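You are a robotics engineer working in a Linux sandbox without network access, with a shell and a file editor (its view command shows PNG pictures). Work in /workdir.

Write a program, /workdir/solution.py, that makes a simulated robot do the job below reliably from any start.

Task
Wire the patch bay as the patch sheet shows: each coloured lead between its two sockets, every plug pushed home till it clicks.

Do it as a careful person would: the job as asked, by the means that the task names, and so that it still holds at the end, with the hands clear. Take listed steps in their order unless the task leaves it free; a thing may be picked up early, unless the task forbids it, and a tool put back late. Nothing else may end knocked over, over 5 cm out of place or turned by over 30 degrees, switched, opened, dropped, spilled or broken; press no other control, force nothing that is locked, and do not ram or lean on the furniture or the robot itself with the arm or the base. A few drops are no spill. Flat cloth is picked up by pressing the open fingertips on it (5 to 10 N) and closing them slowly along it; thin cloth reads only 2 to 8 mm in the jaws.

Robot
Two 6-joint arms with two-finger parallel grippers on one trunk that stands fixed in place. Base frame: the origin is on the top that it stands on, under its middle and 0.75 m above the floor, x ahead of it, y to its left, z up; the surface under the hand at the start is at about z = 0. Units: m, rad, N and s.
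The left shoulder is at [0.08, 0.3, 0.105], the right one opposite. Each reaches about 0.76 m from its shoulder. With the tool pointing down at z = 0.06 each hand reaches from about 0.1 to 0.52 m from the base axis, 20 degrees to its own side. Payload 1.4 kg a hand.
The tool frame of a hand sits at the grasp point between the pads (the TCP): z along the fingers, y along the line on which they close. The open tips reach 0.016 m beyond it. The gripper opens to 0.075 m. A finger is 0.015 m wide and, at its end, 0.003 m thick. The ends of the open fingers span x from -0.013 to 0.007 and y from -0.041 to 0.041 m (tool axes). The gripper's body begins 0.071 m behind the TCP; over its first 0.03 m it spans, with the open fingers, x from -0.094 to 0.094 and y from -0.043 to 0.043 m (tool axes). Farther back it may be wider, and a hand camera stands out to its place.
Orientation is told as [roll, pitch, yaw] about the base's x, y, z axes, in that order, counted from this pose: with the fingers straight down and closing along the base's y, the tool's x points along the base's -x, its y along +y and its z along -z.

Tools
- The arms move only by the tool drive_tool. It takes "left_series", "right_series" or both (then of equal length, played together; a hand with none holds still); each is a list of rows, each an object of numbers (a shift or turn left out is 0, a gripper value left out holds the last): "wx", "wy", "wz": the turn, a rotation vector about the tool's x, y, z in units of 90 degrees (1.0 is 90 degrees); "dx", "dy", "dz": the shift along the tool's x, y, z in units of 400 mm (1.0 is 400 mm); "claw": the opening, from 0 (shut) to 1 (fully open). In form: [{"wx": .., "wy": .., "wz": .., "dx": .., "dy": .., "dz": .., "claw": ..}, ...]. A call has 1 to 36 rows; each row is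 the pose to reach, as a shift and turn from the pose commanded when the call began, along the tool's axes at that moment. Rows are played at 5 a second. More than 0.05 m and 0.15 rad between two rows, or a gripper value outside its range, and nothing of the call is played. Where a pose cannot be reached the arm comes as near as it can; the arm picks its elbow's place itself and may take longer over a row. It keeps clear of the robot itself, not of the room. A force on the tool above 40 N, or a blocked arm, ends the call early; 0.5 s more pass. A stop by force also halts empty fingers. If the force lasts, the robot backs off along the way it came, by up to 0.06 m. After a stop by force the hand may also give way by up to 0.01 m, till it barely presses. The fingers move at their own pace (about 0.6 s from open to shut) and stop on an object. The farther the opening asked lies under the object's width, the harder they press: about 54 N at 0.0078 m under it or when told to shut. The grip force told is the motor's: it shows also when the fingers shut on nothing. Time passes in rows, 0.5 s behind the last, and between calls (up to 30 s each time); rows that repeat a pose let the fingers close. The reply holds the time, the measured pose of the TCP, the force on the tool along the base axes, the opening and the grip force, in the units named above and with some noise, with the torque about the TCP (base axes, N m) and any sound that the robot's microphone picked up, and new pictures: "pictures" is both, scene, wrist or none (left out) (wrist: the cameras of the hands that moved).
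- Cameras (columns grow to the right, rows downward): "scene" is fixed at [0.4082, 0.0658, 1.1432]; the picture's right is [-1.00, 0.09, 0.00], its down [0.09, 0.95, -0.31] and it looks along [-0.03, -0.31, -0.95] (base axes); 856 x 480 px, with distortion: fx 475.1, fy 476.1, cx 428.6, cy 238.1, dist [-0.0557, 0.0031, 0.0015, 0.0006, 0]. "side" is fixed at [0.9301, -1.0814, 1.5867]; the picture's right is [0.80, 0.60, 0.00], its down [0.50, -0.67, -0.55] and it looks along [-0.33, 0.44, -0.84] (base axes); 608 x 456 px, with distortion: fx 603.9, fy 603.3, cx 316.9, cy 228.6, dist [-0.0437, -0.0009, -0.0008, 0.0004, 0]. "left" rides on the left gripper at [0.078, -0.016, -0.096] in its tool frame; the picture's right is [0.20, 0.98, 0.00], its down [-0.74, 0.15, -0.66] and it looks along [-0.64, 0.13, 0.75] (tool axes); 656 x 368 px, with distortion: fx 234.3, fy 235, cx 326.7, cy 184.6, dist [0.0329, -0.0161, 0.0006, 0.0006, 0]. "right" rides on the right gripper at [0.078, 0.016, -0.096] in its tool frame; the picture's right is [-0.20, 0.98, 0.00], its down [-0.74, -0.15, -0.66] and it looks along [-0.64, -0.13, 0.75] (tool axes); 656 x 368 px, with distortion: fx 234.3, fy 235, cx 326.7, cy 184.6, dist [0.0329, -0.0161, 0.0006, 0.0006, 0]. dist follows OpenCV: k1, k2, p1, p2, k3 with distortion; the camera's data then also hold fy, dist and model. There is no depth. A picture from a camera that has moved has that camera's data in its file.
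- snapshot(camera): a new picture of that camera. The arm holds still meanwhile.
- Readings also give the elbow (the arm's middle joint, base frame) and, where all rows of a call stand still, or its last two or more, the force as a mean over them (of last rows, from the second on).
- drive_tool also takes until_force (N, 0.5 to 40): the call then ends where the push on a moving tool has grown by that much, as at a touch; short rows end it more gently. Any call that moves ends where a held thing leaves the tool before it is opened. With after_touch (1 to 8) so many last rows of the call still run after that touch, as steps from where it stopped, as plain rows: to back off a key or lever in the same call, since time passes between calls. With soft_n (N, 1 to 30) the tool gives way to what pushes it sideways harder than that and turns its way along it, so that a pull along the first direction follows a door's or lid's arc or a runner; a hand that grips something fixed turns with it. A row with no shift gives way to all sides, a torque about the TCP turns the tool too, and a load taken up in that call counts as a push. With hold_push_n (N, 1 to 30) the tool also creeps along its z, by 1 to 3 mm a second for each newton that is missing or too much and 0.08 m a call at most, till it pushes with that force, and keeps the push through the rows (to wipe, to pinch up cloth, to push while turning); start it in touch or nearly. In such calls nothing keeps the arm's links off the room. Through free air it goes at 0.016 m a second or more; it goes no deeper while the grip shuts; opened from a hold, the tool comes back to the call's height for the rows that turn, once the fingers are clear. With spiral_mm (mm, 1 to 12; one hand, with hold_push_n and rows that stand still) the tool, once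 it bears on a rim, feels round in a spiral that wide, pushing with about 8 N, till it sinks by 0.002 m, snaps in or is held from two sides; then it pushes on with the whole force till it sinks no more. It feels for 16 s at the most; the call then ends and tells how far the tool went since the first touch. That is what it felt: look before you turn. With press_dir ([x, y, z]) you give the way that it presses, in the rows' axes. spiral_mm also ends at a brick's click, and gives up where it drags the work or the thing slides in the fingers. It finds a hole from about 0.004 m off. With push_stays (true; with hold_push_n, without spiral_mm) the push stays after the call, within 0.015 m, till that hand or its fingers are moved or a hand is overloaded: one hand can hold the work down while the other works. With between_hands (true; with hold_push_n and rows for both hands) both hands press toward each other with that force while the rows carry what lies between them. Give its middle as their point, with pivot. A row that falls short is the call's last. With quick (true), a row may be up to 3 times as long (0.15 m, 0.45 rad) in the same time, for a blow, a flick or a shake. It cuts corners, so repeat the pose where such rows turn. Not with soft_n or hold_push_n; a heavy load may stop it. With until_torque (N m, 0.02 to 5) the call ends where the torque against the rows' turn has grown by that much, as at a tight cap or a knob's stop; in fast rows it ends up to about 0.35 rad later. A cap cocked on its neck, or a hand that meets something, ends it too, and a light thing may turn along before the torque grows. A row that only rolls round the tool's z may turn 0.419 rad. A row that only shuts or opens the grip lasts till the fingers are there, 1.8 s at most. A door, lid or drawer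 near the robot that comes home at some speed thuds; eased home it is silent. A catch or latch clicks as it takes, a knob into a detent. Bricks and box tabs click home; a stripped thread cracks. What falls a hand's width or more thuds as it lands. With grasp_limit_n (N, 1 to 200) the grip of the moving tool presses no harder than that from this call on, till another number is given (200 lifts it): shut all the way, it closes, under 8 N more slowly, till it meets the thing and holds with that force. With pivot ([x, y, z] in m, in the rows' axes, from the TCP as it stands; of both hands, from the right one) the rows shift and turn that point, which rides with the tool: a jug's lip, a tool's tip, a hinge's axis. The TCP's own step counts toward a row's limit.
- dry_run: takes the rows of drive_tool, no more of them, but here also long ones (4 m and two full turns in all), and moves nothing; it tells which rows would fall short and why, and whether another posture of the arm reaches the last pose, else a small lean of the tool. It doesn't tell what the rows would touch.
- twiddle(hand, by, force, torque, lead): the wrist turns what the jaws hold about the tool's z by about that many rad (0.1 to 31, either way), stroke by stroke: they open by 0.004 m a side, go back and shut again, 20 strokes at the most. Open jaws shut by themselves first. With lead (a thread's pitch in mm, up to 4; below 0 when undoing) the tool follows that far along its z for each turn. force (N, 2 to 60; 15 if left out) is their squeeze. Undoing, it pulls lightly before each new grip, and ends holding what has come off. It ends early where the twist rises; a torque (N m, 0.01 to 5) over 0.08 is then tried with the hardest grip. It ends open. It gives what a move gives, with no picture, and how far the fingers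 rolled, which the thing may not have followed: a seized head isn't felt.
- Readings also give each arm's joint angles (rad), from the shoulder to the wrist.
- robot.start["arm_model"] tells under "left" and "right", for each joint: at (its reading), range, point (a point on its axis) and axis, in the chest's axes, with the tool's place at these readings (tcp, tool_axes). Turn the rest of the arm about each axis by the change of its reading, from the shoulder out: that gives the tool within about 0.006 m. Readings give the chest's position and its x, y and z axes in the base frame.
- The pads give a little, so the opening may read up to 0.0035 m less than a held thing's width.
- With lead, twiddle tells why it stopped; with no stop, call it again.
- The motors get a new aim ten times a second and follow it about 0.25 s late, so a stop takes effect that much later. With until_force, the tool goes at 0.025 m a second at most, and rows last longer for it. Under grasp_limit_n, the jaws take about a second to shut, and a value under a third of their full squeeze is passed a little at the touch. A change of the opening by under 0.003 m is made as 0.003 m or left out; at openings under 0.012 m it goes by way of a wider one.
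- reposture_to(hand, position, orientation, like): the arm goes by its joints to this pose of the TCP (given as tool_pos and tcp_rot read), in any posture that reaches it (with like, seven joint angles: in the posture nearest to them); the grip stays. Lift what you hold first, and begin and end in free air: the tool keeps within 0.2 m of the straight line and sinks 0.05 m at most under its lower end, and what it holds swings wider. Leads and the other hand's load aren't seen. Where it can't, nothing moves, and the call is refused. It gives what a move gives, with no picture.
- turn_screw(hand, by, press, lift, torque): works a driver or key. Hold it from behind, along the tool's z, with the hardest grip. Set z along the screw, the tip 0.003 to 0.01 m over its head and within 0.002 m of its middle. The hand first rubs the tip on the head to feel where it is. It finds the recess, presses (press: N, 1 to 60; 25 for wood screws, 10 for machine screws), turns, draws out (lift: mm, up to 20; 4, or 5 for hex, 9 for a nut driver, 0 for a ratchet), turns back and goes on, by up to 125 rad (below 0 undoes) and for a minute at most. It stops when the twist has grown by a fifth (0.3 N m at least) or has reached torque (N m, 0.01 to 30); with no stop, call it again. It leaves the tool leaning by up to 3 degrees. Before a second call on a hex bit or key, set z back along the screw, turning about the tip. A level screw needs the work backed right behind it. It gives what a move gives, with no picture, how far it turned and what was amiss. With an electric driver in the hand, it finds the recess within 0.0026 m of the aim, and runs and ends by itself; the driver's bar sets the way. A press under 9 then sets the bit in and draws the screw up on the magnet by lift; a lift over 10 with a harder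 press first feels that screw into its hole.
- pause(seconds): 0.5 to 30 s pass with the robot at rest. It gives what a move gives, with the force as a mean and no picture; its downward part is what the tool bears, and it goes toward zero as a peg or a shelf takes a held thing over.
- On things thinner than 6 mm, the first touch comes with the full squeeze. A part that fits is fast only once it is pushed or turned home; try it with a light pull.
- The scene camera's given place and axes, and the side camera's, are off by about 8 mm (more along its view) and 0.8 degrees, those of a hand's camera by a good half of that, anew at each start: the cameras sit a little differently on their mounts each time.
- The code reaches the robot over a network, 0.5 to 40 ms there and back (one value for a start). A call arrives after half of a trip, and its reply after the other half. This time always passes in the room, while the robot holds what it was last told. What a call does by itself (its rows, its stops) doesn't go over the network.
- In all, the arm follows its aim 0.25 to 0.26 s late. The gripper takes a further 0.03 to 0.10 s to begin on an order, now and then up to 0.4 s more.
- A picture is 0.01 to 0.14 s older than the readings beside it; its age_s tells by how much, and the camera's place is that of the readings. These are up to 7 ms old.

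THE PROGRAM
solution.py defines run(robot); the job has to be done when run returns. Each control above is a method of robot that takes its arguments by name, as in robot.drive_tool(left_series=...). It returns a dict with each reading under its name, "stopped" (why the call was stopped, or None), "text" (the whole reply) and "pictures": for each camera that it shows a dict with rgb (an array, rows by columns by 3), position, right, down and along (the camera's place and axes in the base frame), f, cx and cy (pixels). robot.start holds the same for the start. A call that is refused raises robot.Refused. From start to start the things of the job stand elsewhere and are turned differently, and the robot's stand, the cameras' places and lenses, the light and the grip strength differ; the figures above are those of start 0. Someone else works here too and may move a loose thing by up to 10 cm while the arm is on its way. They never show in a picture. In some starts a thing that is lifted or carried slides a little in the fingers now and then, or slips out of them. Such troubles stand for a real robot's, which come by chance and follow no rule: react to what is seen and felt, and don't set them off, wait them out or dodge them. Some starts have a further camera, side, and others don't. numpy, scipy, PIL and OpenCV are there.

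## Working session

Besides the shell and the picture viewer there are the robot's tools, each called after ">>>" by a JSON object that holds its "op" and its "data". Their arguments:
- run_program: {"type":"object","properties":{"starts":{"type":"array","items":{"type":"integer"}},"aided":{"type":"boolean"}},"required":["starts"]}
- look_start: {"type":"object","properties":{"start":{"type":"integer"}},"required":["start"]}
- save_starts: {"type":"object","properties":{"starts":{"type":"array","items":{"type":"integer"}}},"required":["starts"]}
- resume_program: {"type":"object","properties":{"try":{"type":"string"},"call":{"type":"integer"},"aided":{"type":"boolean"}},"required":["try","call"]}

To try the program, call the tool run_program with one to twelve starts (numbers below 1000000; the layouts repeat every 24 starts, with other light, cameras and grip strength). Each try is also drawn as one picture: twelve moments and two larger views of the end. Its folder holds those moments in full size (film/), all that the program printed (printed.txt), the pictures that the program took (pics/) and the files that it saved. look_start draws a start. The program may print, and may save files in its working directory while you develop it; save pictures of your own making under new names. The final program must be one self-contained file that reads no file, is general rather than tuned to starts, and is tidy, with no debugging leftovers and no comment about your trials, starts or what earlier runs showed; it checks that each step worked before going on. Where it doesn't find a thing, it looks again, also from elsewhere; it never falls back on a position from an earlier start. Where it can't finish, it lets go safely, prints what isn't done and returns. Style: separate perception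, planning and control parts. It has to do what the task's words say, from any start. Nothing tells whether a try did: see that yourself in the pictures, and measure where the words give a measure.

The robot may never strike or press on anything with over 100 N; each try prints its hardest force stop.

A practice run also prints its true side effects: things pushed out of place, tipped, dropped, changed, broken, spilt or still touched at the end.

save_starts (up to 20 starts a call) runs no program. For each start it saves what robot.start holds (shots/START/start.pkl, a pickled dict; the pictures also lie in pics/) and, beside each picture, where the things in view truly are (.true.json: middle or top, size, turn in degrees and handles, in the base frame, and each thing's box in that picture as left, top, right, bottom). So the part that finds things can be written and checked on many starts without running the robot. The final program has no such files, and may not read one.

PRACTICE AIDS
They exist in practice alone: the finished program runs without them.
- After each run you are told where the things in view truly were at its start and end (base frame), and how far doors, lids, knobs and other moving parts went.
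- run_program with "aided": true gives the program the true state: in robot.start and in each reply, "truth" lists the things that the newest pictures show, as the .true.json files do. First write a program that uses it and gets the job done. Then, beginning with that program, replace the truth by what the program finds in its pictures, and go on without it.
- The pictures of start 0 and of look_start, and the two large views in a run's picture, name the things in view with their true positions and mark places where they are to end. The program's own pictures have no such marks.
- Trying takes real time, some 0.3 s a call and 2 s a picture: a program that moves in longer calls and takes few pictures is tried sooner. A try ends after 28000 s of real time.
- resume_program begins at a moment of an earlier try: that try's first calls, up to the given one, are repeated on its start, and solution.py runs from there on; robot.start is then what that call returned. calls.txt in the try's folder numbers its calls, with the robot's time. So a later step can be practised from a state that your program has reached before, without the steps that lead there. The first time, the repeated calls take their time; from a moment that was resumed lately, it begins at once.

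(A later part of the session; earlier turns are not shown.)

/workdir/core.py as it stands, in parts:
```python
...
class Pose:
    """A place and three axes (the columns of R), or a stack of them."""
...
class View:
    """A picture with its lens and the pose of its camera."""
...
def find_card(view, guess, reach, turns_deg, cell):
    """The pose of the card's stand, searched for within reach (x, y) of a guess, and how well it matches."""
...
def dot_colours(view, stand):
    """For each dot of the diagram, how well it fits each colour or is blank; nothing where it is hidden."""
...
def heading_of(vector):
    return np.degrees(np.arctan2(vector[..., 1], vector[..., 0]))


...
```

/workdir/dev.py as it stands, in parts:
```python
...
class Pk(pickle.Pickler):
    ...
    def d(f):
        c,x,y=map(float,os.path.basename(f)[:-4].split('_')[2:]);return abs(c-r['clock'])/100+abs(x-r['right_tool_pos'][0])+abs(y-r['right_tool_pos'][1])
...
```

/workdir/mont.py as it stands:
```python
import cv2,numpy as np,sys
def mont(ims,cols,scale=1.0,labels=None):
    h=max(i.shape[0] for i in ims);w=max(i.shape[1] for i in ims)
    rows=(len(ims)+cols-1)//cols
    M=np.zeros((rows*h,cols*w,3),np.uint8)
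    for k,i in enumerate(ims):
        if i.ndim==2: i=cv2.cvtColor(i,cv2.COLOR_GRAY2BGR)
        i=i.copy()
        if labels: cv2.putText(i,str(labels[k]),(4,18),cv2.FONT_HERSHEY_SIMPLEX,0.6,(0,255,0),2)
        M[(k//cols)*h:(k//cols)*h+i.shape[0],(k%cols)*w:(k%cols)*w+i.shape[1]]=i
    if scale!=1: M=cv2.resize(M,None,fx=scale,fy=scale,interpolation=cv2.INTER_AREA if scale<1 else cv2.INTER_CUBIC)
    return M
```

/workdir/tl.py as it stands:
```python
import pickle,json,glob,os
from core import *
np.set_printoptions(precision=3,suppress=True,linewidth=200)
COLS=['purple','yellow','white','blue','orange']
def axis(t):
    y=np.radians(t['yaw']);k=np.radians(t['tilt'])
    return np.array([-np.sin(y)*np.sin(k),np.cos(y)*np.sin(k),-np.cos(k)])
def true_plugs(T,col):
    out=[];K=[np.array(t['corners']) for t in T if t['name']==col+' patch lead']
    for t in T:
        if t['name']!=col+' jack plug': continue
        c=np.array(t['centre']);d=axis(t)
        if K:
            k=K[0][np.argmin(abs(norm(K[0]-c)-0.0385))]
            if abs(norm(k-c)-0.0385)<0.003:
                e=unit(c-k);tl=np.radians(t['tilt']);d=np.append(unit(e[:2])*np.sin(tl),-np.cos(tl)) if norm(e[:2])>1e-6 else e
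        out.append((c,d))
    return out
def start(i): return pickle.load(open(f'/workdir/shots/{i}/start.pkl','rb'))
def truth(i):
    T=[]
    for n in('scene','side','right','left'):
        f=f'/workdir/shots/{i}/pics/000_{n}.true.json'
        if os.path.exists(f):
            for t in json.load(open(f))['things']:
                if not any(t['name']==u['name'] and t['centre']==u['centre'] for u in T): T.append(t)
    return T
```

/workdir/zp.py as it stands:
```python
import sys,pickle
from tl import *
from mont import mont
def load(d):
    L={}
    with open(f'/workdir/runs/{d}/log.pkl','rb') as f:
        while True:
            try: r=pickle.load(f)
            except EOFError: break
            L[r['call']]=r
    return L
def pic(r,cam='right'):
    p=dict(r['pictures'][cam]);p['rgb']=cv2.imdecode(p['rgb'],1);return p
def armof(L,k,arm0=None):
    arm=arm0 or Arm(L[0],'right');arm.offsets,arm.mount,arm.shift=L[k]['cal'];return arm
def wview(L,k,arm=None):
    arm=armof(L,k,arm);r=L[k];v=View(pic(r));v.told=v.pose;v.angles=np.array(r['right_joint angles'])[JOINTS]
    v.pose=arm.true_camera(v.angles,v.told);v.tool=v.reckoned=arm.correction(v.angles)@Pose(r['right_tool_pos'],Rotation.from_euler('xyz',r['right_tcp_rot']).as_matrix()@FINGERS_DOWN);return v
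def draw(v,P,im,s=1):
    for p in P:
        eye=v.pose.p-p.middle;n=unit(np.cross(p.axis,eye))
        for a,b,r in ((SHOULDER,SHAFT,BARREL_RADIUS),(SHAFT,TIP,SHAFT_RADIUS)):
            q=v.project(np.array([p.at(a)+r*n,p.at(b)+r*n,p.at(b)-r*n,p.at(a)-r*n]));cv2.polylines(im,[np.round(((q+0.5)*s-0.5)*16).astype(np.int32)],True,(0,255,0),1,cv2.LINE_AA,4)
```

```bash
cd /workdir; cat src/85_fitter.py src/90_job.py dev.py e21.py
```

```text
# =============================================================================
# Control: plugs and sockets
# =============================================================================

class Fitter:
    """Sets held plugs into sockets, takes upright ones, and presses them home."""

    # Where to aim next after a miss: (ahead, left) of the hole as it is seen.
    PROBING = np.array([(0, 0), (2, 0), (-2, 0), (0, 1.8), (0, -1.8), (4, 0), (-4, 0), (2.5, 2.5), (-2.5, -2.5)]) / 1000

    def __init__(self, hand, room):
        self.hand, self.room = hand, room
        self.filled = {}
        self.home = set()

    def look(self, *goals, **options):
        """A picture whose pose is corrected by the empty sockets in it."""
        view = self.hand.look(*goals, **options)
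        view.sockets, _ = fix_view(view, self.room.bay, self.empty())
        return view

    def empty(self):
        return [number for number in range(len(SOCKETS)) if number not in self.filled]

    def check_held(self, colour):
        if not holds_barrel(self.hand):
            raise Slipped(f"the {colour} plug slipped from the fingers")

    def upright(self, held, place, heading):
        return tool_at(held.tip, place, heading, upright_tilt(held))

    def land(self, colour, held, number, heading, spot, side):
        """Lower the lead till its free plug stands on the spot, and the held one is just over the socket.

        Gives the held plug as it sits now, and the free plug if that stands.
        """
        hand, hole = self.hand, self.room.holes[number]
        above = spot - 0.006 * ahead(heading) - side * 0.043 * ahead(heading + 90)
        hand.move(self.upright(held, above * [1, 1, 0] + CARRY_HEIGHT * UP, heading), step=0.03, calm=True)
        for attempt in range(3):
            self.check_held(colour)
            hand.move(self.upright(held, above + 0.035 * UP, heading), step=0.02, calm=True)
            view = self.look(self.upright(held, hole + 0.02 * UP, heading), self.upright(held, hole + 0.012 * UP, heading), step=0.012)
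            self.check_held(colour)
            held, free = held_plug([view], colour, held, 0.004), self.find_standing(view, colour, spot, 0.035, hole)
            if free is None or free.lean < 13 + 3 * attempt or attempt == 2:
                return held, free
            above = above + 0.7 * (free.at(BOOT_END) - free.tip) * [1, 1, 0]
            tip = self.room.bay.to_own(free.tip + 0.7 * (free.at(BOOT_END) - free.tip) * [1, 1, 0])
            above -= self.room.bay.R @ np.append(tip[:2] - np.clip(tip[:2], 0.012 - BAY_HALF, BAY_HALF - 0.012), 0)
            hand.move(self.upright(held, above + 0.09 * UP, heading), step=0.02, calm=True)

    def find_standing(self, view, colour, spot, reach, shun):
        """The plug that stands on the bay or in a socket within reach of the spot, other than that over shun."""
        plugs = standing_plugs([view], colour, spot, reach, self.room.holes[self.empty()])
        plugs = [plug for plug in plugs if plug.score > 0.8 and plug.lean < 40 and norm((plug.middle - shun)[:2]) > 0.018]
        return plugs[0] if plugs else None

    def seat(self, colour, held, number, heading):
        """Set the held plug into the socket, as far as its first catch, and let go. Gives it as it sits."""
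        hand, hole = self.hand, self.room.holes[number]
        for ahead_by, left_by in self.PROBING:
            target = hole + ahead_by * ahead(heading) + left_by * ahead(heading + 90)
            held, height = self.align(colour, held, target, heading)
            top = hand.aim
            depth = self.push_in(held, height, heading)
            self.check_held(colour)
            if depth > 0.006:
                self.filled[number] = colour
                hand.move(hand.pose, step=0.02)
                return seated_plug([self.look(claw=NARROW)], colour, hole)
            hand.move(top.shifted(0.005 * UP), step=0.01)
        raise Trouble(f"the {colour} plug would not go into its socket")

    def push_in(self, held, height, heading):
        """Lower the held plug with a growing push, rocking it where it binds. Gives how deep it went."""
        hand = self.hand
        top, start, sunk = hand.aim, hand.pose.to_world(held.tip)[2], 0.003
        mouth = held.at(TIP - 0.005)
        for force, rocks in ((1.5, 0), (2.0, 0), (4.0, 0), (6.0, 0), (6.0, 4), (7.0, 7)):
            goal = top.shifted(-(sunk + 0.005) * UP)
            leans = np.radians(rocks) * np.array([[1, 0], [-1, 0], [0, 0.5], [0, -0.5], [0, 0]] if rocks else [[0, 0]])
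            goals = [Pose.placing(mouth, goal.to_world(mouth), turn(lean @ [ahead(heading + 90), ahead(heading)]) @ goal.R) for lean in leans]
            hand.move(*(hand.arm.braced(goal, held.tip, -force * UP) for goal in goals), step=0.007, angle_step=0.05, rest=1)
            sunk = start - hand.pose.to_world(held.tip)[2]
            depth = sunk - height - 0.0005 * force
            if depth > 0.0155 or force > 1.5 and depth < 0.003:
                break
        return depth

    def align(self, colour, held, target, heading):
        """Bring the held plug's tip just over the target. Gives the plug, and how high its tip is."""
        hand, views = self.hand, []
        goal = self.upright(held, target + 0.008 * UP, heading)
        for attempt in range(7):
            views.append(self.look(goal, step=0.008))
            self.check_held(colour)
            held = held_plug(views[-3:], colour, held, 0.003)
            plug = held.moved(views[-1].tool)
            error = target + 0.004 * UP - plug.tip
            if norm(error[:2]) < 0.0008 + 0.0002 * attempt and abs(error[2]) < 0.005 and plug.lean < 2.5 + attempt:
                break
            righting = np.cross(plug.axis, -UP) * (plug.lean > 1.5)
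            goal = Pose.placing(held.tip, hand.aim.to_world(held.tip) + error, turn(righting) @ hand.aim.R)
        return held, plug.tip[2] - target[2]

    def grasp_pose(self, plug, heading):
        """The pose that takes an upright plug by its barrel from behind."""
        lean = np.degrees(np.arctan2(-plug.axis @ ahead(heading), -plug.axis[2]))
        aside = np.clip(np.arcsin(plug.axis @ ahead(heading + 90)), -0.17, 0.17)
        R = turn(aside * ahead(heading)) @ attitude(heading, np.clip(52 - lean, 38, 56))
        return Pose.placing(PAD - [0, 0, 0.005], plug.at(GRIP_PLACE), R)

    def take_upright(self, colour, plug, heading, find):
        """Take a plug that stands about as given; find(view) tells how it does. Gives it in the tool's frame, or None."""
        hand = self.hand
        for _ in range(3):
            view = self.look(self.behind(self.grasp_pose(plug, heading), 0.032), step=0.02, claw=WIDE)
            before, plug = plug, find(view)
            if plug is None:
                return None
            if norm(plug.at(-0.017) - before.at(-0.017)) < 0.012:
                break
        goal = self.grasp_pose(plug, heading).shifted(hand.pose.p - view.tool.p)
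        hand.move(goal, step=0.012, rest=1)
        if norm(goal.p - hand.pose.p) > 0.004:
            hand.move(hand.aim.shifted(goal.p - hand.pose.p), step=0.01, rest=1)
        guess = plug.moved(hand.pose.shifted(view.tool.p - view.reckoned.p).inverse())
        view = hand.look(claw=0, rest=2)
        if holds_barrel(hand):
            return held_plug([view], colour, Plug(guess.middle, guess.axis * [1, 0, 1]), 0.004)
        hand.move(claw=WIDE, rest=1)
        self.back_off()
        return None

    def behind(self, pose, distance):
        """The pose drawn back and a little up, with the camera raised where it would come too near the robot."""
        heading, _ = stance_of(pose)
        place = pose.to_world(PAD) - distance * ahead(heading) + 0.008 * UP
        poses = Pose.placing(PAD, place, turn(np.radians(np.arange(0, 45, 3))[:, None] * ahead(heading + 90)) @ pose.R)
        gaps = np.minimum(self.room.clearance(poses), 0.004)
        return poses[int(gaps.argmax())]

    def back_off(self):
        self.hand.move(self.behind(self.hand.aim, 0.028), step=0.02)

    def draw_out(self, colour, held):
        """Lift the held plug till its tip is clear of the bay's top."""
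        hand, start = self.hand, self.hand.pose
        goal = start.shifted((BAY_HEIGHT + 0.014 - start.to_world(held.tip)[2]) * UP)
        for force in (0.0, 6.0, 12.0):
            hand.move(hand.arm.braced(goal, held.tip, force * UP), step=0.012)
            self.check_held(colour)
            if hand.pose.to_world(held.tip)[2] > BAY_HEIGHT + 0.003:
                return
        raise Trouble(f"the {colour} plug would not come out")

    def press(self, colour, number, plug, heading, tilt):
        """Take the plug in a socket lightly by its boot and push it home on its shoulder. Tells whether it clicked."""
        hand, hole = self.hand, self.room.holes[number]
        if not self.take_boot(colour, hole, plug, heading, tilt):
            return False
        top, hand.heard = hand.pose, ""
        for force in (6, 14, 19, 24):
            sunk = top.p[2] - hand.pose.p[2]
            hand.move(hand.arm.braced(top.shifted(-(sunk + 0.004) * UP), FINGERTIP, -force * UP), step=0.012, rest=1)
            if "snap" in hand.heard:
                self.home.add(number)
                break
        hand.move(hand.pose, step=0.02)
        hand.move(claw=NARROW, rest=1, grasp_limit_n=200)
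        return number in self.home

    def take_boot(self, colour, hole, plug, heading, tilt):
        """Close the fingertips lightly on the boot of a plug in a socket, and stand it straight."""
        hand = self.hand
        view = self.look(tool_at(FINGERTIP, plug.at(BOOT), heading, tilt), step=0.012, angle_step=0.1, claw=NARROW)
        for _ in range(3):
            seen = seated_plug([view], colour, hole)
            plug = seen if seen.score > 0.6 else plug
            for _ in range(2):
                error = plug.at(BOOT) - view.tool.to_world(FINGERTIP)
                if norm(error) > 0.0016:
                    view = self.look(hand.aim.shifted(error))
            hand.move(claw=0, rest=2, grasp_limit_n=6)
            if 0.0055 < hand.width < 0.0108:
                if plug.lean > 2.5:
                    hand.move(hand.aim.shifted((hole - plug.at(BOOT)) * [1, 1, 0]), rest=1)
                return True
            plug = Plug(plug.middle + (0.005 if hand.width > 0.008 else -0.005) * UP, plug.axis)
            view = self.look(claw=NARROW, grasp_limit_n=200)
        return False

    def come_from_above(self, number, heading, tilt):
        """Bring the open fingers down just beyond a socket, from where its plug can be reached backward."""
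        place = self.room.holes[number] + 0.03 * ahead(heading) + 0.058 * UP
        travel(self.hand, self.room, tool_at(FINGERTIP, place + 0.1 * UP, heading, tilt + 5), claw=AJAR)
        self.hand.move(tool_at(FINGERTIP, place, heading, tilt), step=0.025)

    def leave(self, step=(0, 0, 0)):
        """Rise out of the cables."""
        heading, tilt = stance_of(self.hand.aim)
        start = self.hand.aim.shifted(np.array(step) + 0.015 * UP)
        self.hand.move(start, tool_at(PAD, start.to_world(PAD) * [1, 1, 0] + 0.23 * UP, heading, max(tilt, 18)), step=0.025)


# =============================================================================
# The job
# =============================================================================

class Job:
    """Surveys the scene, plans the wiring and carries it out step by step."""

    def __init__(self, robot):
        self.robot = robot
        self.hand = Hand(robot, "right")
        self.scout = Scout(robot, self.hand)

    def survey(self):
        hand, scout = self.hand, self.scout
        idle = Hand(self.robot, "left")
        idle.move(Pose(idle.pose.p + [-0.05, 0.11, 0.09], attitude(0, 10)))
        hand.move(Pose([max(hand.pose.p[0], 0.31), hand.pose.p[1], 0.14], attitude(0, 5)))
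        bay = scout.calibrate(scout.find_bay())
        stand, self.wiring = scout.read_sheet(bay)
        self.room = Room(bay, stand, hand.arm.points[0])
        self.picker = Picker(hand, self.room, scout)
        self.fitter = Fitter(hand, self.room)

    def bring(self, step):
        """Take a lead from the table and set both its plugs into sockets."""
        fitter, colour, hole = self.fitter, step.colour, self.room.holes[step.anchor]
        held = self.picker.take(colour, step.side, [])
        for attempt in range(3):
            held, free = fitter.land(colour, held, step.anchor, step.heading, step.spot, step.side)
            if free is None:
                hoist(self.hand, held)
                continue
            anchor = fitter.seat(colour, held, step.anchor, step.heading)
            fitter.back_off()
            held = fitter.take_upright(colour, free, step.take_heading, lambda view: fitter.find_standing(view, colour, free.tip, 0.02, hole))
            if held is not None:
                break
            held = self.unplug(colour, step.anchor, anchor, step.heading)
            hoist(self.hand, held)
        else:
            raise Trouble(f"the {colour} lead would not stand on the bay")
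        self.finish(step, held)
        fitter.come_from_above(step.anchor, 0.0, 5.0)
        for _ in range(2):
            if fitter.press(colour, step.anchor, anchor, 0.0, 5.0):
                break
        fitter.leave([0.03, 0, 0])

    def unplug(self, colour, number, plug, heading):
        fitter, hole = self.fitter, self.room.holes[number]
        for _ in range(2):
            held = fitter.take_upright(colour, plug, heading, lambda view: seated_plug([view], colour, hole))
            if held is not None:
                fitter.draw_out(colour, held)
                del fitter.filled[number]
                return held
        raise Trouble(f"the {colour} plug could not be taken out of its socket")

    def finish(self, step, held):
        """Carry the lead's second plug to its socket, and press it home if it is to stay there."""
        fitter, hole = self.fitter, self.room.holes[step.target]
        fitter.draw_out(step.colour, held)
        self.hand.move(fitter.upright(held, hole + 0.015 * UP, step.target_heading), step=0.015, angle_step=0.1)
        plug = fitter.seat(step.colour, held, step.target, step.target_heading)
        if step.target in self.wiring[step.colour]:
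            for _ in range(2):
                if fitter.press(step.colour, step.target, plug, step.target_heading / 2, 15.0):
                    break
        else:
            self.hand.move(tool_at(FINGERTIP, hole + 0.058 * UP, step.target_heading / 2, 15.0), step=0.012, angle_step=0.1)
        fitter.leave(-0.02 * ahead(step.target_heading))

    def shift(self, step):
        """Move a plug from the socket where it was parked to another."""
        hole = self.room.holes[step.anchor]
        travel(self.hand, self.room, tool_at(PAD, hole - 0.045 * ahead(step.heading) + 0.17 * UP, step.heading, 45.0), claw=WIDE)
        self.finish(step, self.unplug(step.colour, step.anchor, Plug.through(hole - 0.017 * UP, TIP, -UP), step.heading))


# ---- development harness (not part of the final program)
import pickle, time, os, copy, glob, traceback, io
from collections import namedtuple
np.set_printoptions(precision=4,suppress=True,linewidth=170)
KEYS=('clock','left_','right_','chest ')
def extra(r): return ' | '.join(l for l in r['text'].split('\n') if not l.startswith(KEYS) and 'joints allow' not in l)
STACK=[];CALL=[0];TRUTH=[[]];JOB=[None];NOTES=[]
def say(*a):
    with open('trace.txt','a') as f: print(*a,file=f)
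def note(*a):
    s=' '.join(str(x) for x in a);NOTES.append(s);say('##',s)
def mm(v,d=0): return '['+' '.join(f'{x*1000:.{d}f}' for x in v)+']'
def taxis(t):
    y=np.radians(t['yaw']);k=np.radians(t['tilt'])
    return np.array([-np.sin(y)*np.sin(k),np.cos(y)*np.sin(k),-np.cos(k)])
def tplugs(col): return [Plug(t['centre'],taxis(t)) for t in TRUTH[0] if t['name']==col+' jack plug']
def ypr(R):
    a=Rotation.from_matrix(R@FINGERS_DOWN).as_euler('ZYX',degrees=True);return f'{a[0]:.0f}/{-a[1]:.0f}/{a[2]:.0f}'
def record(r,**k):
    d={a:b for a,b in r.items() if a!='pictures'};d['pictures']={n:{a:(b if a!='rgb' else cv2.imencode('.png',b)[1]) for a,b in p.items()} for n,p in r.get('pictures',{}).items()}
    d.update(k,call=CALL[0],tag='.'.join(STACK))
    with open('log.pkl','ab') as f: pickle.dump(d,f)
    if r.get('truth') and r.get('pictures'): TRUTH[0]=r['truth']
class Wrap:
    def __init__(s,robot): s.r=robot;s.start=robot.start;s.Refused=robot.Refused
    def drive_tool(s,**k):
        r=s.r.drive_tool(**k);CALL[0]+=1;return r
    def dry_run(s,**k):
        r=s.r.dry_run(**k);CALL[0]+=1;return r
    def snapshot(s,**k):
        r=s.r.snapshot(**k);CALL[0]+=1;record(r);say(CALL[0],'snapshot',k);return r
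_play=Hand.play
def play(self,readings,claw,**o):
    ok=_play(self,readings,claw,**o);r=self.reply;a=self.arm
    record(r,side=self.side,cal=(a.offsets,a.mount,a.shift),filled=dict(JOB[0].fitter.filled) if hasattr(JOB[0],'fitter') else {})
    P=self.pose;x=extra(r)
    say(f"{CALL[0]} {'.'.join(STACK[-2:])} t={r['clock']:.0f} p={mm(P.to_world(PAD))} {ypr(P.R)} e={mm(self.reading.p-self.command.p)} w={self.width*1000:.1f} {x[:220]}")
    if r['stopped'] or 'short by' in x or r.get('heard') not in (None,'','snap'): note(CALL[0],'.'.join(STACK[-1:]),re.sub(r'right hand out of reach.*?can: ','',x)[:90])
    return ok
Hand.play=play
def short(x):
    if isinstance(x,Plug): return f'P({mm(x.middle,1)} {x.axis.round(2)} {x.score:.2f})'.replace('  ',' ')
    if isinstance(x,(tuple,list)): return '('+', '.join(short(y) for y in x)+')'
    if isinstance(x,float): return f'{x:.4f}'
    if isinstance(x,Pose): return f'{mm(x.p,1)}'
    return str(x)[:60]
def traced(cls,name):
    f=getattr(cls,name)
    def g(*a,**k):
        STACK.append(name)
        try:
            r=f(*a,**k)
            if r is not None or name in('pinch','take_upright','find_standing'): say('   <',name,short(r))
            return r
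        finally: STACK.pop()
    setattr(cls,name,g)
for cls in (Scout,Picker,Fitter,Job):
    for name,f in list(vars(cls).items()):
        if callable(f) and not name.startswith('_') and name not in ('look','upright','check_held','grasp_pose','empty','behind','scene','spot_leads','look_for_plugs'): traced(cls,name)
def versus(p,col):
    T=tplugs(col)
    if not T: return ''
    t=min(T,key=lambda t:norm(t.middle-p.middle));d=max((t.axis,t.axis*[-1,-1,1]),key=lambda d:d@p.axis)
    return f'err {mm(p.middle-t.middle,1)} tip {mm(p.tip-t.middle-TIP*d,1)} {np.degrees(np.arccos(min(1,d@p.axis))):.0f}deg'
def truths(col): return ' T:'+' '.join(f'{mm(t.middle)}/{t.lean:.0f}' for t in tplugs(col)) if tplugs(col) else ''
def spy(name):
    f=globals()[name]
    def g(v,col,*a,**k):
        r=f(v,col,*a,**k);P=r if isinstance(r,list) else [r]
        if name=='held_plug':
            w=r.moved(v[-1].tool);say(f'     held th={upright_tilt(r):.0f} {mm(r.middle,1)} {r.score:.2f} tip {mm(w.tip,1)} lean {w.lean:.1f}',versus(w,col),'n',len(getattr(v[-1],'sockets',[])),'fix',mm(v[-1].tool.p-v[-1].reckoned.p,1),truths(col))
        else: say('    ',name,col,*[f'{mm(p.middle)}/{p.lean:.0f} {p.score:.2f} {versus(p,col)};' for p in P[:2]],truths(col))
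        return r
    globals()[name]=g
for n in ('held_plug','lying_plugs','standing_plugs','seated_plug'): spy(n)
class Pk(pickle.Pickler):
    def persistent_id(s,o):
        if isinstance(o,Wrap): return 'robot'
        if isinstance(o,dict) and 'pictures' in o: return 'reply'
        if isinstance(o,type) and o.__module__==Job.__module__: return 'c'+o.__name__
def checkpoint(job,i):
    r=job.hand.reply;b=io.BytesIO();Pk(b).dump((job,i));open(f'ck_{CALL[0]:04d}_{r["clock"]:.1f}_{r["right_tool_pos"][0]:.4f}_{r["right_tool_pos"][1]:.4f}.pkl','wb').write(b.getvalue());say('CHECKPOINT',i,'call',CALL[0])
def restore(robot):
    r=robot.start;F=glob.glob('/workdir/runs/*/ck_*.pkl')
    def d(f):
        c,x,y=map(float,os.path.basename(f)[:-4].split('_')[2:]);return abs(c-r['clock'])/100+abs(x-r['right_tool_pos'][0])+abs(y-r['right_tool_pos'][1])
    f=min(F,key=d);print('resume',f[14:],round(d(f),4));CALL[0]=int(os.path.basename(f).split('_')[1])
    class U(pickle.Unpickler):
        def persistent_load(s,k): return robot if k=='robot' else r if k=='reply' else globals()[k[1:]]
    return U(open(f,'rb')).load()
def run(robot):
    robot=Wrap(robot);t=time.process_time()
    try: main(robot)
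    except Trouble as e: note('TROUBLE',CALL[0],e)
    except Exception: note(traceback.format_exc()[-600:])
    print(' ; '.join(NOTES)[-900:]);print('cpu',round(time.process_time()-t))
Step=namedtuple('Step','colour anchor heading side spot take_heading target target_heading')
def mk(room,colour,a,h,side,kh,t,th):
    if side==0: return Step(colour,a,h,0,None,kh,t,th)
    spot=room.bay.to_own(room.holes[a]+side*0.057*ahead(h+90));spot[:2]=np.clip(spot[:2],-BAY_HALF+0.015,BAY_HALF-0.015)
    return Step(colour,a,h,side,room.bay.to_world(spot),kh,t,th)
PLAN=[('white',10,18.,1,5.,5,-5.),('blue',6,-15.,1,-20.,1,-35.),('yellow',7,-48.,-1,-45.,0,-45.),('orange',9,-5.,-1,-10.,3,-20.),('blue',1,-30.,0,0,2,-38.),('purple',11,-48.,-1,-35.,4,-30.)]
def main(robot):
    if robot.start['clock']>0: job,i=restore(robot);JOB[0]=job
    else:
        job=JOB[0]=Job(robot);record(robot.start);job.survey();i=0
        say('bay',mm(job.room.bay.p,1),'sheet corner',mm(job.room.stand.to_world([0,0.17,0])),job.wiring)
    for i in range(i,LAST):
        job.hand.move();checkpoint(job,i);s=mk(job.room,*PLAN[i])
        (job.bring if s.side else job.shift)(s);note(s.colour,'home',sorted(job.fitter.home),f"t={job.hand.reply['clock']:.0f}")
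    job.hand.move();checkpoint(job,LAST)
LAST=6
```

```bash
cd /workdir; cat tr.py pv.py; python3 tr.py 027_start5 72 86; python3 - <<'E'
import pickle
f=open('runs/027_start5/log.pkl','rb')
while True:
    try: d=pickle.load(f)
    except EOFError: break
    if d['call'] in (78,79,80): print(d['call'],d['text'][:1200],'\n',d['stopped'])
E
```

```text
import sys,re
t=open('/workdir/runs/'+sys.argv[1]+'/trace.txt').read().split('\n');a,b=int(sys.argv[2]),int(sys.argv[3]);keep=sys.argv[4] if len(sys.argv)>4 else '.'
n=0
for l in t:
    m=re.match(r'(\d+) ',l)
    if m: n=int(m[1])
    if a<=n<=b and not l.startswith('##') and re.search(keep,l):
        l=re.sub(r'right hand out of reach.*?can: row \d+ ','',l);l=re.sub(r' +',' ',l).replace('[ ','[').replace('(1 is at the shoulder)','');l=re.sub(r' t=\d+','',l)
        print(l[:210])
# pv.py run:call,call,... [run:call,...]  -> v/a.png, wrist pictures turned upright and brightened
from zp import *
ims=[];lab=[];crop='full' not in sys.argv
for a in sys.argv[1:]:
    if ':' not in a: continue
    d,ks=a.split(':');L=load(d)
    for k in map(int,ks.split(',')):
        r=L[k];cam='right' if 'right' in r['pictures'] else list(r['pictures'])[0]
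        im=pic(r,cam)['rgb'][...,::-1]
        if cam=='right':
            im=im[::-1,::-1]
            if crop: im=im[40:,150:550]
        ims.append((255*(im/255.)**0.6).astype(np.uint8));lab.append(f'{d[9:]}:{k}')
cv2.imwrite('v/a.png',mont(ims,min(len(ims),4 if crop else 2),1,lab))
72 press.take_boot p=[266 -183 104] -2/14/-0 e=[-5 -0 -1] w=24.5 
 seated_plug white [270 -182 67]/2 0.77 err [-1.8 -0.2 0.4] tip [-1.9 0.1 0.4] 1deg; T:[309 -226 68]/2 [272 -182 67]/2
73 press.take_boot p=[272 -184 105] -2/14/-0 e=[-5 -1 -3] w=24.5 
74 press.take_boot p=[273 -184 107] -2/14/-0 e=[-6 -1 -2] w=24.5 
75 press.take_boot p=[275 -183 107] -2/14/-0 e=[-4 -0 -2] w=6.2 
 < take_boot True
76 finish.press p=[273 -183 106] -2/14/-0 e=[6 4 12] w=6.2 
77 finish.press p=[273 -183 104] -2/14/0 e=[15 9 24] w=6.2 
78 finish.press p=[272 -183 102] -2/13/-0 e=[21 12 30] w=6.2 
79 finish.press p=[272 -182 94] -2/13/-0 e=[22 13 22] w=6.2 heard: snap | stops so far: 1, the hardest at 40 N | stopped in row 2 (right hand): the force on the tool passed its limit at 40 N (the readings are f
80 finish.press p=[273 -181 96] -2/14/-0 e=[1 1 2] w=6.2 stops so far: 1, the hardest at 40 N
81 finish.press p=[280 -178 106] -2/17/2 e=[7 5 13] w=24.5 stops so far: 1, the hardest at 40 N
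 < press True
82 finish.leave p=[257 -178 245] -3/26/6 e=[3 3 17] w=24.2 stops so far: 1, the hardest at 40 N
83 bring.come_from_above p=[344 -218 232] -1/17/4 e=[5 7 26] w=28.2 stops so far: 1, the hardest at 40 N
84 bring.come_from_above p=[356 -214 133] -0/12/4 e=[16 11 27] w=28.2 stops so far: 1, the hardest at 40 N
85 press.take_boot p=[326 -216 128] -0/11/4 e=[16 10 23] w=24.2 stops so far: 1, the hardest at 40 N
 seated_plug white [307 -227 69]/4 0.95 err [-1.7 0.2 1.5] tip [-2.1 2.6 1.5] 3deg; T:[309 -227 68]/2 [271 -182 55]/1
86 press.take_boot p=[314 -225 106] -1/12/4 e=[21 15 22] w=24.5 stops so far: 1, the hardest at 40 N
78 clock: 127.5
left_tool_pos: [0.3452, 0.4069, 0.2031]
left_tcp_rot: [0.01, -0.185, -0.003]
left_force: [0.7, -0.2, -0.7]
left_wrist_torque: [0.04, 0.03, 0.04]
left_width: 0.075
left_grasp_force: 0.1
left_joint angles: [-0.339, 0.168, 0.0, 1.311, 1.484, 1.52, -0.337]
left_elbow: [0.121, 0.3211, 0.365]
right_tool_pos: [0.2629, -0.1763, 0.1151]
right_tcp_rot: [0.052, -0.264, -0.075]
right_force: [-1.7, 0.6, 20.7]
right_wrist_torque: [-0.1, -0.2, 0.0]
right_width: 0.0062
right_grasp_force: 41.5
right_joint angles: [0.518, -0.223, 0.0, 2.049, 1.066, 1.672, 0.574]
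right_elbow: [0.0268, -0.3191, 0.362]
right joints allow a turn about the tool's z of: [1.396, -2.793]
chest position: [-0.0001, -0.0, 0.105]
chest axes: [[1.0, 0.0, 0.0002], [0.0, 1.0, -0.0001], [-0.0002, 0.0001, 1.0]] 
 None
79 clock: 128.6
left_tool_pos: [0.3452, 0.407, 0.2031]
left_tcp_rot: [0.012, -0.185, -0.002]
left_force: [0.0, -0.5, 0.5]
left_wrist_torque: [-0.03, -0.02, 0.02]
left_width: 0.075
left_grasp_force: 0.1
left_joint angles: [-0.339, 0.168, 0.0, 1.311, 1.484, 1.52, -0.335]
left_elbow: [0.121, 0.3211, 0.365]
right_tool_pos: [0.2628, -0.1753, 0.1071]
right_tcp_rot: [0.053, -0.258, -0.075]
right_force: [0.3, 0.1, 1.2]
right_wrist_torque: [-0.09, -0.05, 0.02]
right_width: 0.0062
right_grasp_force: 42.0
right_joint angles: [0.52, -0.216, 0.0, 2.077, 1.037, 1.67, 0.576]
right_elbow: [0.028, -0.3179, 0.3629]
right joints allow a turn about the tool's z of: [1.396, -2.793]
chest position: [-0.0001, -0.0, 0.105]
chest axes: [[1.0, 0.0, 0.0], [0.0, 1.0, 0.0], [0.0, 0.0, 1.0]]
heard: snap
stops so far: 1, the hardest at 40 N
stopped in row 2 (right hand): the force on the tool passed its limit at 40 N (the readings are from after the stop); the commanded pose is now the measured one 
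 stopped in row 2 (right hand): the force on the tool passed its limit at 40 N (the readings are from after the stop); the commanded pose is now the measured one
80 clock: 129.5
left_tool_pos: [0.3452, 0.407, 0.2031]
left_tcp_rot: [0.012, -0.185, -0.002]
left_force: [-0.1, 0.3, 0.9]
left_wrist_torque: [0.0, -0.01, 0.01]
left_width: 0.075
left_grasp_force: 0.1
left_joint angles: [-0.339, 0.168, 0.0, 1.311, 1.484, 1.52, -0.337]
left_elbow: [0.121, 0.3211, 0.365]
right_tool_pos: [0.2633, -0.1743, 0.1093]
right_tcp_rot: [0.056, -0.268, -0.073]
right_force: [1.8, 0.5, -3.2]
right_wrist_torque: [0.0, 0.13, -0.05]
right_width: 0.0062
right_grasp_force: 42.3
right_joint angles: [0.525, -0.223, 0.0, 2.073, 1.037, 1.674, 0.578]
right_elbow: [0.0269, -0.3189, 0.3629]
right joints allow a turn about the tool's z of: [1.396, -2.793]
chest position: [-0.0001, -0.0, 0.105]
chest axes: [[1.0, 0.0, -0.0001], [0.0, 1.0, 0.0001], [0.0001, -0.0001, 1.0]]
stops so far: 1, the hardest at 40 N 
 None
```

```bash
cd /workdir; python3 tr.py 027_start6 0 20 | cut -c1-220; python3 tr.py 027_start10 8 20 | cut -c1-220
```

```text
1 survey p=[353 408 202] 0/11/1 e=[2 1 -2] w=75.0 
2 survey p=[314 -626 129] 0/5/-1 e=[-1 -1 1] w=75.0 
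3 snapshot {'camera': 'scene'}
 < find_bay [283.7 -302.5 45.0]
4 survey.calibrate p=[309 -300 129] -0/5/0 e=[0 2 0] w=75.0 
5 survey.calibrate p=[320 -355 99] 40/5/-0 e=[-0 1 1] w=75.0 
6 survey.calibrate p=[288 -339 80] 0/20/15 e=[-0 -0 -0] w=75.0 
7 survey.calibrate p=[288 -244 80] 0/20/-14 e=[0 0 -1] w=75.0 
8 survey.calibrate p=[314 -224 98] -40/5/-0 e=[-0 0 -0] w=75.0 
 < calibrate [289.8 -290.7 45.0]
9 survey.read_sheet p=[305 14 152] 45/20/-0 e=[0 -0 1] w=75.0 
10 snapshot {'camera': 'scene'}
11 survey.read_sheet p=[346 -294 236] -45/22/3 e=[0 2 -2] w=75.0 
12 survey.read_sheet p=[360 -402 232] -112/21/17 e=[0 1 1] w=75.0 
13 survey.read_sheet p=[346 -298 238] -45/22/3 e=[-0 -1 0] w=75.0 
14 survey.read_sheet p=[351 -494 212] -126/23/13 e=[1 2 3] w=75.0 
15 survey.read_sheet p=[346 -298 237] -45/22/3 e=[0 -1 -1] w=75.0 
16 survey.read_sheet p=[373 -565 233] -136/17/19 e=[0 3 2] w=75.0 
8 survey.calibrate p=[288 -339 81] 0/20/15 e=[-0 0 0] w=75.2 
9 survey.calibrate p=[287 -245 80] 0/20/-15 e=[-0 -1 -1] w=75.2 
10 survey.calibrate p=[313 -225 99] -40/5/-0 e=[-1 -0 1] w=75.2 
 < calibrate [289.1 -291.9 45.0]
11 survey.read_sheet p=[305 12 150] 45/20/-0 e=[0 -2 -0] w=75.2 
12 snapshot {'camera': 'scene'}
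13 survey.read_sheet p=[343 -297 235] -45/22/3 e=[-2 1 -2] w=75.2 
14 survey.read_sheet p=[356 -403 231] -112/22/17 e=[-2 1 -0] w=75.2 
15 survey.read_sheet p=[345 -298 236] -45/23/3 e=[-1 1 -2] w=75.2 
16 survey.read_sheet p=[348 -495 209] -126/23/13 e=[-1 2 1] w=75.2 
17 survey.read_sheet p=[345 -299 236] -46/22/3 e=[-0 -1 -2] w=75.2 
18 survey.read_sheet p=[372 -568 231] -136/18/19 e=[-0 2 -0] w=75.2 
```

```bash
cd /workdir; cat zp.py; cat > t24.py <<'E'
from zp import *
from core import *
import sys
for run,calls in (('027_start6',(10,12,14,16)),('027_start10',(12,14,16,18))):
    L=load(run)
    for k in calls:
        r=L[k];cam=list(r['pictures'])[0];v=View(pic(r,cam))
        around=np.array([0.19,-0.39,0])
        stand,score=find_card(v,Pose(around*[1,1,0]),(0.25,0.45),range(-40,41,8),0.008);s0=score
        for reach,swing,cell in ((0.024,3.0,0.004),(0.008,1.0,0.002)):
            level=Pose(stand.p*[1,1,0],stand.R)
            stand,score=find_card(v,level,(reach,reach),swing*np.arange(-3,4),cell)
        print(run,k,cam,round(s0,2),round(score,2),stand.p.round(3),round(float(heading_of(stand.R[:,0]))))
        f=dot_colours(v,stand);print(f.T.round(1)) if score>0.3 else 0
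    print([t for t in L[0]['truth'] if 'sheet' in t['name']])
E
python3 t24.py; python3 pv.py 027_start6:10,12,14,16 full
```

```text
import sys,pickle
from tl import *
from mont import mont
def load(d):
    L={}
    with open(f'/workdir/runs/{d}/log.pkl','rb') as f:
        while True:
            try: r=pickle.load(f)
            except EOFError: break
            L[r['call']]=r
    return L
def pic(r,cam='right'):
    p=dict(r['pictures'][cam]);p['rgb']=cv2.imdecode(p['rgb'],1);return p
def armof(L,k,arm0=None):
    arm=arm0 or Arm(L[0],'right');arm.offsets,arm.mount,arm.shift=L[k]['cal'];return arm
def wview(L,k,arm=None):
    arm=armof(L,k,arm);r=L[k];v=View(pic(r));v.told=v.pose;v.angles=np.array(r['right_joint angles'])[JOINTS]
    v.pose=arm.true_camera(v.angles,v.told);v.tool=v.reckoned=arm.correction(v.angles)@Pose(r['right_tool_pos'],Rotation.from_euler('xyz',r['right_tcp_rot']).as_matrix()@FINGERS_DOWN);return v
def draw(v,P,im,s=1):
    for p in P:
        eye=v.pose.p-p.middle;n=unit(np.cross(p.axis,eye))
        for a,b,r in ((SHOULDER,SHAFT,BARREL_RADIUS),(SHAFT,TIP,SHAFT_RADIUS)):
            q=v.project(np.array([p.at(a)+r*n,p.at(b)+r*n,p.at(b)-r*n,p.at(a)-r*n]));cv2.polylines(im,[np.round(((q+0.5)*s-0.5)*16).astype(np.int32)],True,(0,255,0),1,cv2.LINE_AA,4)
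027_start6 10 scene 0.61 0.55 [ 0.113 -0.58   0.002] -1
[[0. 0. 0. 0. 0. 0. 0. 1. 0. 0. 0. 0.]
 [0. 0. 0. 1. 0. 0. 0. 0. 0. 1. 0. 0.]
 [0. 0. 0. 0. 1. 0. 0. 0. 0. 0. 0. 1.]
 [0. 0. 1. 0. 0. 0. 1. 0. 0. 0. 0. 0.]
 [0. 0. 0. 0. 0. 1. 0. 0. 0. 0. 1. 0.]
 [0. 1. 0. 0. 0. 0. 0. 0. 1. 0. 0. 0.]]
027_start6 12 right 0.48 0.37 [ 0.114 -0.498  0.003] -2
[[0.  0.  0.  0.  0.  0.  0.  0.  0.  0.  0.  0. ]
 [0.  0.8 0.  0.  0.  0.  0.  1.  0.  0.  0.  0. ]
 [0.  0.  1.  0.  0.  0.  0.  0.  0.  1.  0.  0. ]
 [0.  0.  0.  0.  0.  0.  0.  0.  0.  0.  0.  0. ]
 [0.  0.  0.  1.  0.  0.  0.  0.  1.  0.  0.  0. ]
 [0.  0.  0.  0.  0.5 0.  0.  0.  0.  0.  0.  0. ]]
027_start6 14 right 0.48 0.38 [ 0.11  -0.579  0.003] 2
[[0.  0.  0.  0.  0.  0.  0.  0.  0.  0.  0.  0. ]
 [0.  0.  0.  1.  0.  0.  0.  0.  0.  1.  0.  0. ]
 [0.  0.  0.  0.  1.  0.  0.  0.  0.  0.  0.  1. ]
 [0.  0.  0.  0.  0.  0.  0.  0.  0.  0.  0.  0. ]
 [0.  0.3 0.2 0.  0.  1.  0.  0.  0.  0.  1.  0. ]
 [0.  0.  0.  0.  0.  0.  0.  0.  0.  0.  0.  0. ]]
027_start6 16 right 0.4 0.37 [ 0.101 -0.579  0.003] 0
[[0.  0.  0.  0.  0.  0.  0.  0.  0.  0.  0.  0. ]
 [0.  0.  0.  1.  0.  0.  0.  0.  0.  1.  0.  0. ]
 [0.  0.1 0.  0.  1.  0.  0.  0.  0.  0.  0.  1. ]
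 [0.  0.  0.  0.  0.  0.  0.  0.  0.  0.  0.  0. ]
 [0.1 0.  0.  0.  0.  1.  0.6 0.2 0.  0.  1.  0. ]
 [0.  0.  0.  0.  0.  0.  0.  0.  0.7 0.  0.  0. ]]
[{'name': 'patch sheet', 'centre': [0.047, -0.565, 0.107], 'size': [0.34, 0.153, 0.213], 'yaw': 89.0, 'tilt': 0, 'foot_top_z': [0.0, 0.213]}]
027_start10 12 scene 0.39 0.56 [ 0.139 -0.561 -0.   ] -12
[[1.  0.  0.  0.  0.  0.  0.  0.9 0.  0.  0.  0. ]
 [0.  0.  0.  0.6 0.  0.  0.  0.  0.  0.7 0.  0. ]
 [0.  0.  0.  0.  1.  0.  0.  0.  0.  0.  0.  1. ]
 [0.  0.  1.  0.  0.  0.  1.  0.  0.  0.  0.  0. ]
 [0.  0.  0.  0.  0.  1.  0.  0.  0.  0.  1.  0. ]
 [0.  1.  0.  0.  0.  0.  0.  0.  1.  0.  0.  0. ]]
027_start10 14 right 0.36 0.31 [ 0.115 -0.522  0.003] -14
[[0.  0.  0.  0.  0.  0.  0.  0.  0.  0.  0.  0. ]
 [0.  0.  0.7 0.  0.  0.  0.  0.  1.  0.  0.  0. ]
 [0.  0.  0.  1.  0.  0.  0.  0.  0.  0.  1.  0. ]
 [0.  0.  0.  0.  0.  0.  0.  0.  0.  0.  0.  0. ]
 [0.  0.  0.  0.  1.  0.  0.  0.  0.  1.  0.  0. ]
 [0.  0.  0.  0.  0.  0.  0.  0.  0.  0.  0.  0. ]]
027_start10 16 right 0.4 0.32 [ 0.117 -0.553  0.003] -8
[[0.  0.  0.  0.1 0.  0.  0.  0.  0.  0.  0.  0. ]
 [0.  0.  0.  0.4 0.  0.  0.  0.  0.  1.  0.  0. ]
 [0.  0.  0.  0.  1.  0.  0.  0.  0.  0.  0.  1. ]
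 [0.  0.  0.  0.  0.  0.  0.  0.  0.  0.  0.  0. ]
 [0.  0.  0.7 0.  0.  1.  0.  0.  0.  0.  1.  0. ]
 [0.  0.  0.  0.  0.  0.  0.  0.  0.  0.  0.  0. ]]
027_start10 18 right 0.34 0.3 [ 0.125 -0.463 -0.   ] -16
[[0.  0.  0.  0.  0.  0.  0.  0.  0.  0.  0.  0. ]
 [0.  1.  0.  0.  0.  0.  0.  1.  0.  0.  0.  0. ]
 [0.  0.  1.  0.  0.  0.  0.  0.  0.  1.  0.  0. ]
 [0.  0.  0.  0.  0.  0.  0.  0.  0.  0.  0.  0. ]
 [0.  0.  0.  1.  0.  0.  0.  0.  1.  0.  0.  0. ]
 [0.  0.  0.  0.  0.  0.  0.9 0.  0.  0.  0.  0. ]]
[]
```

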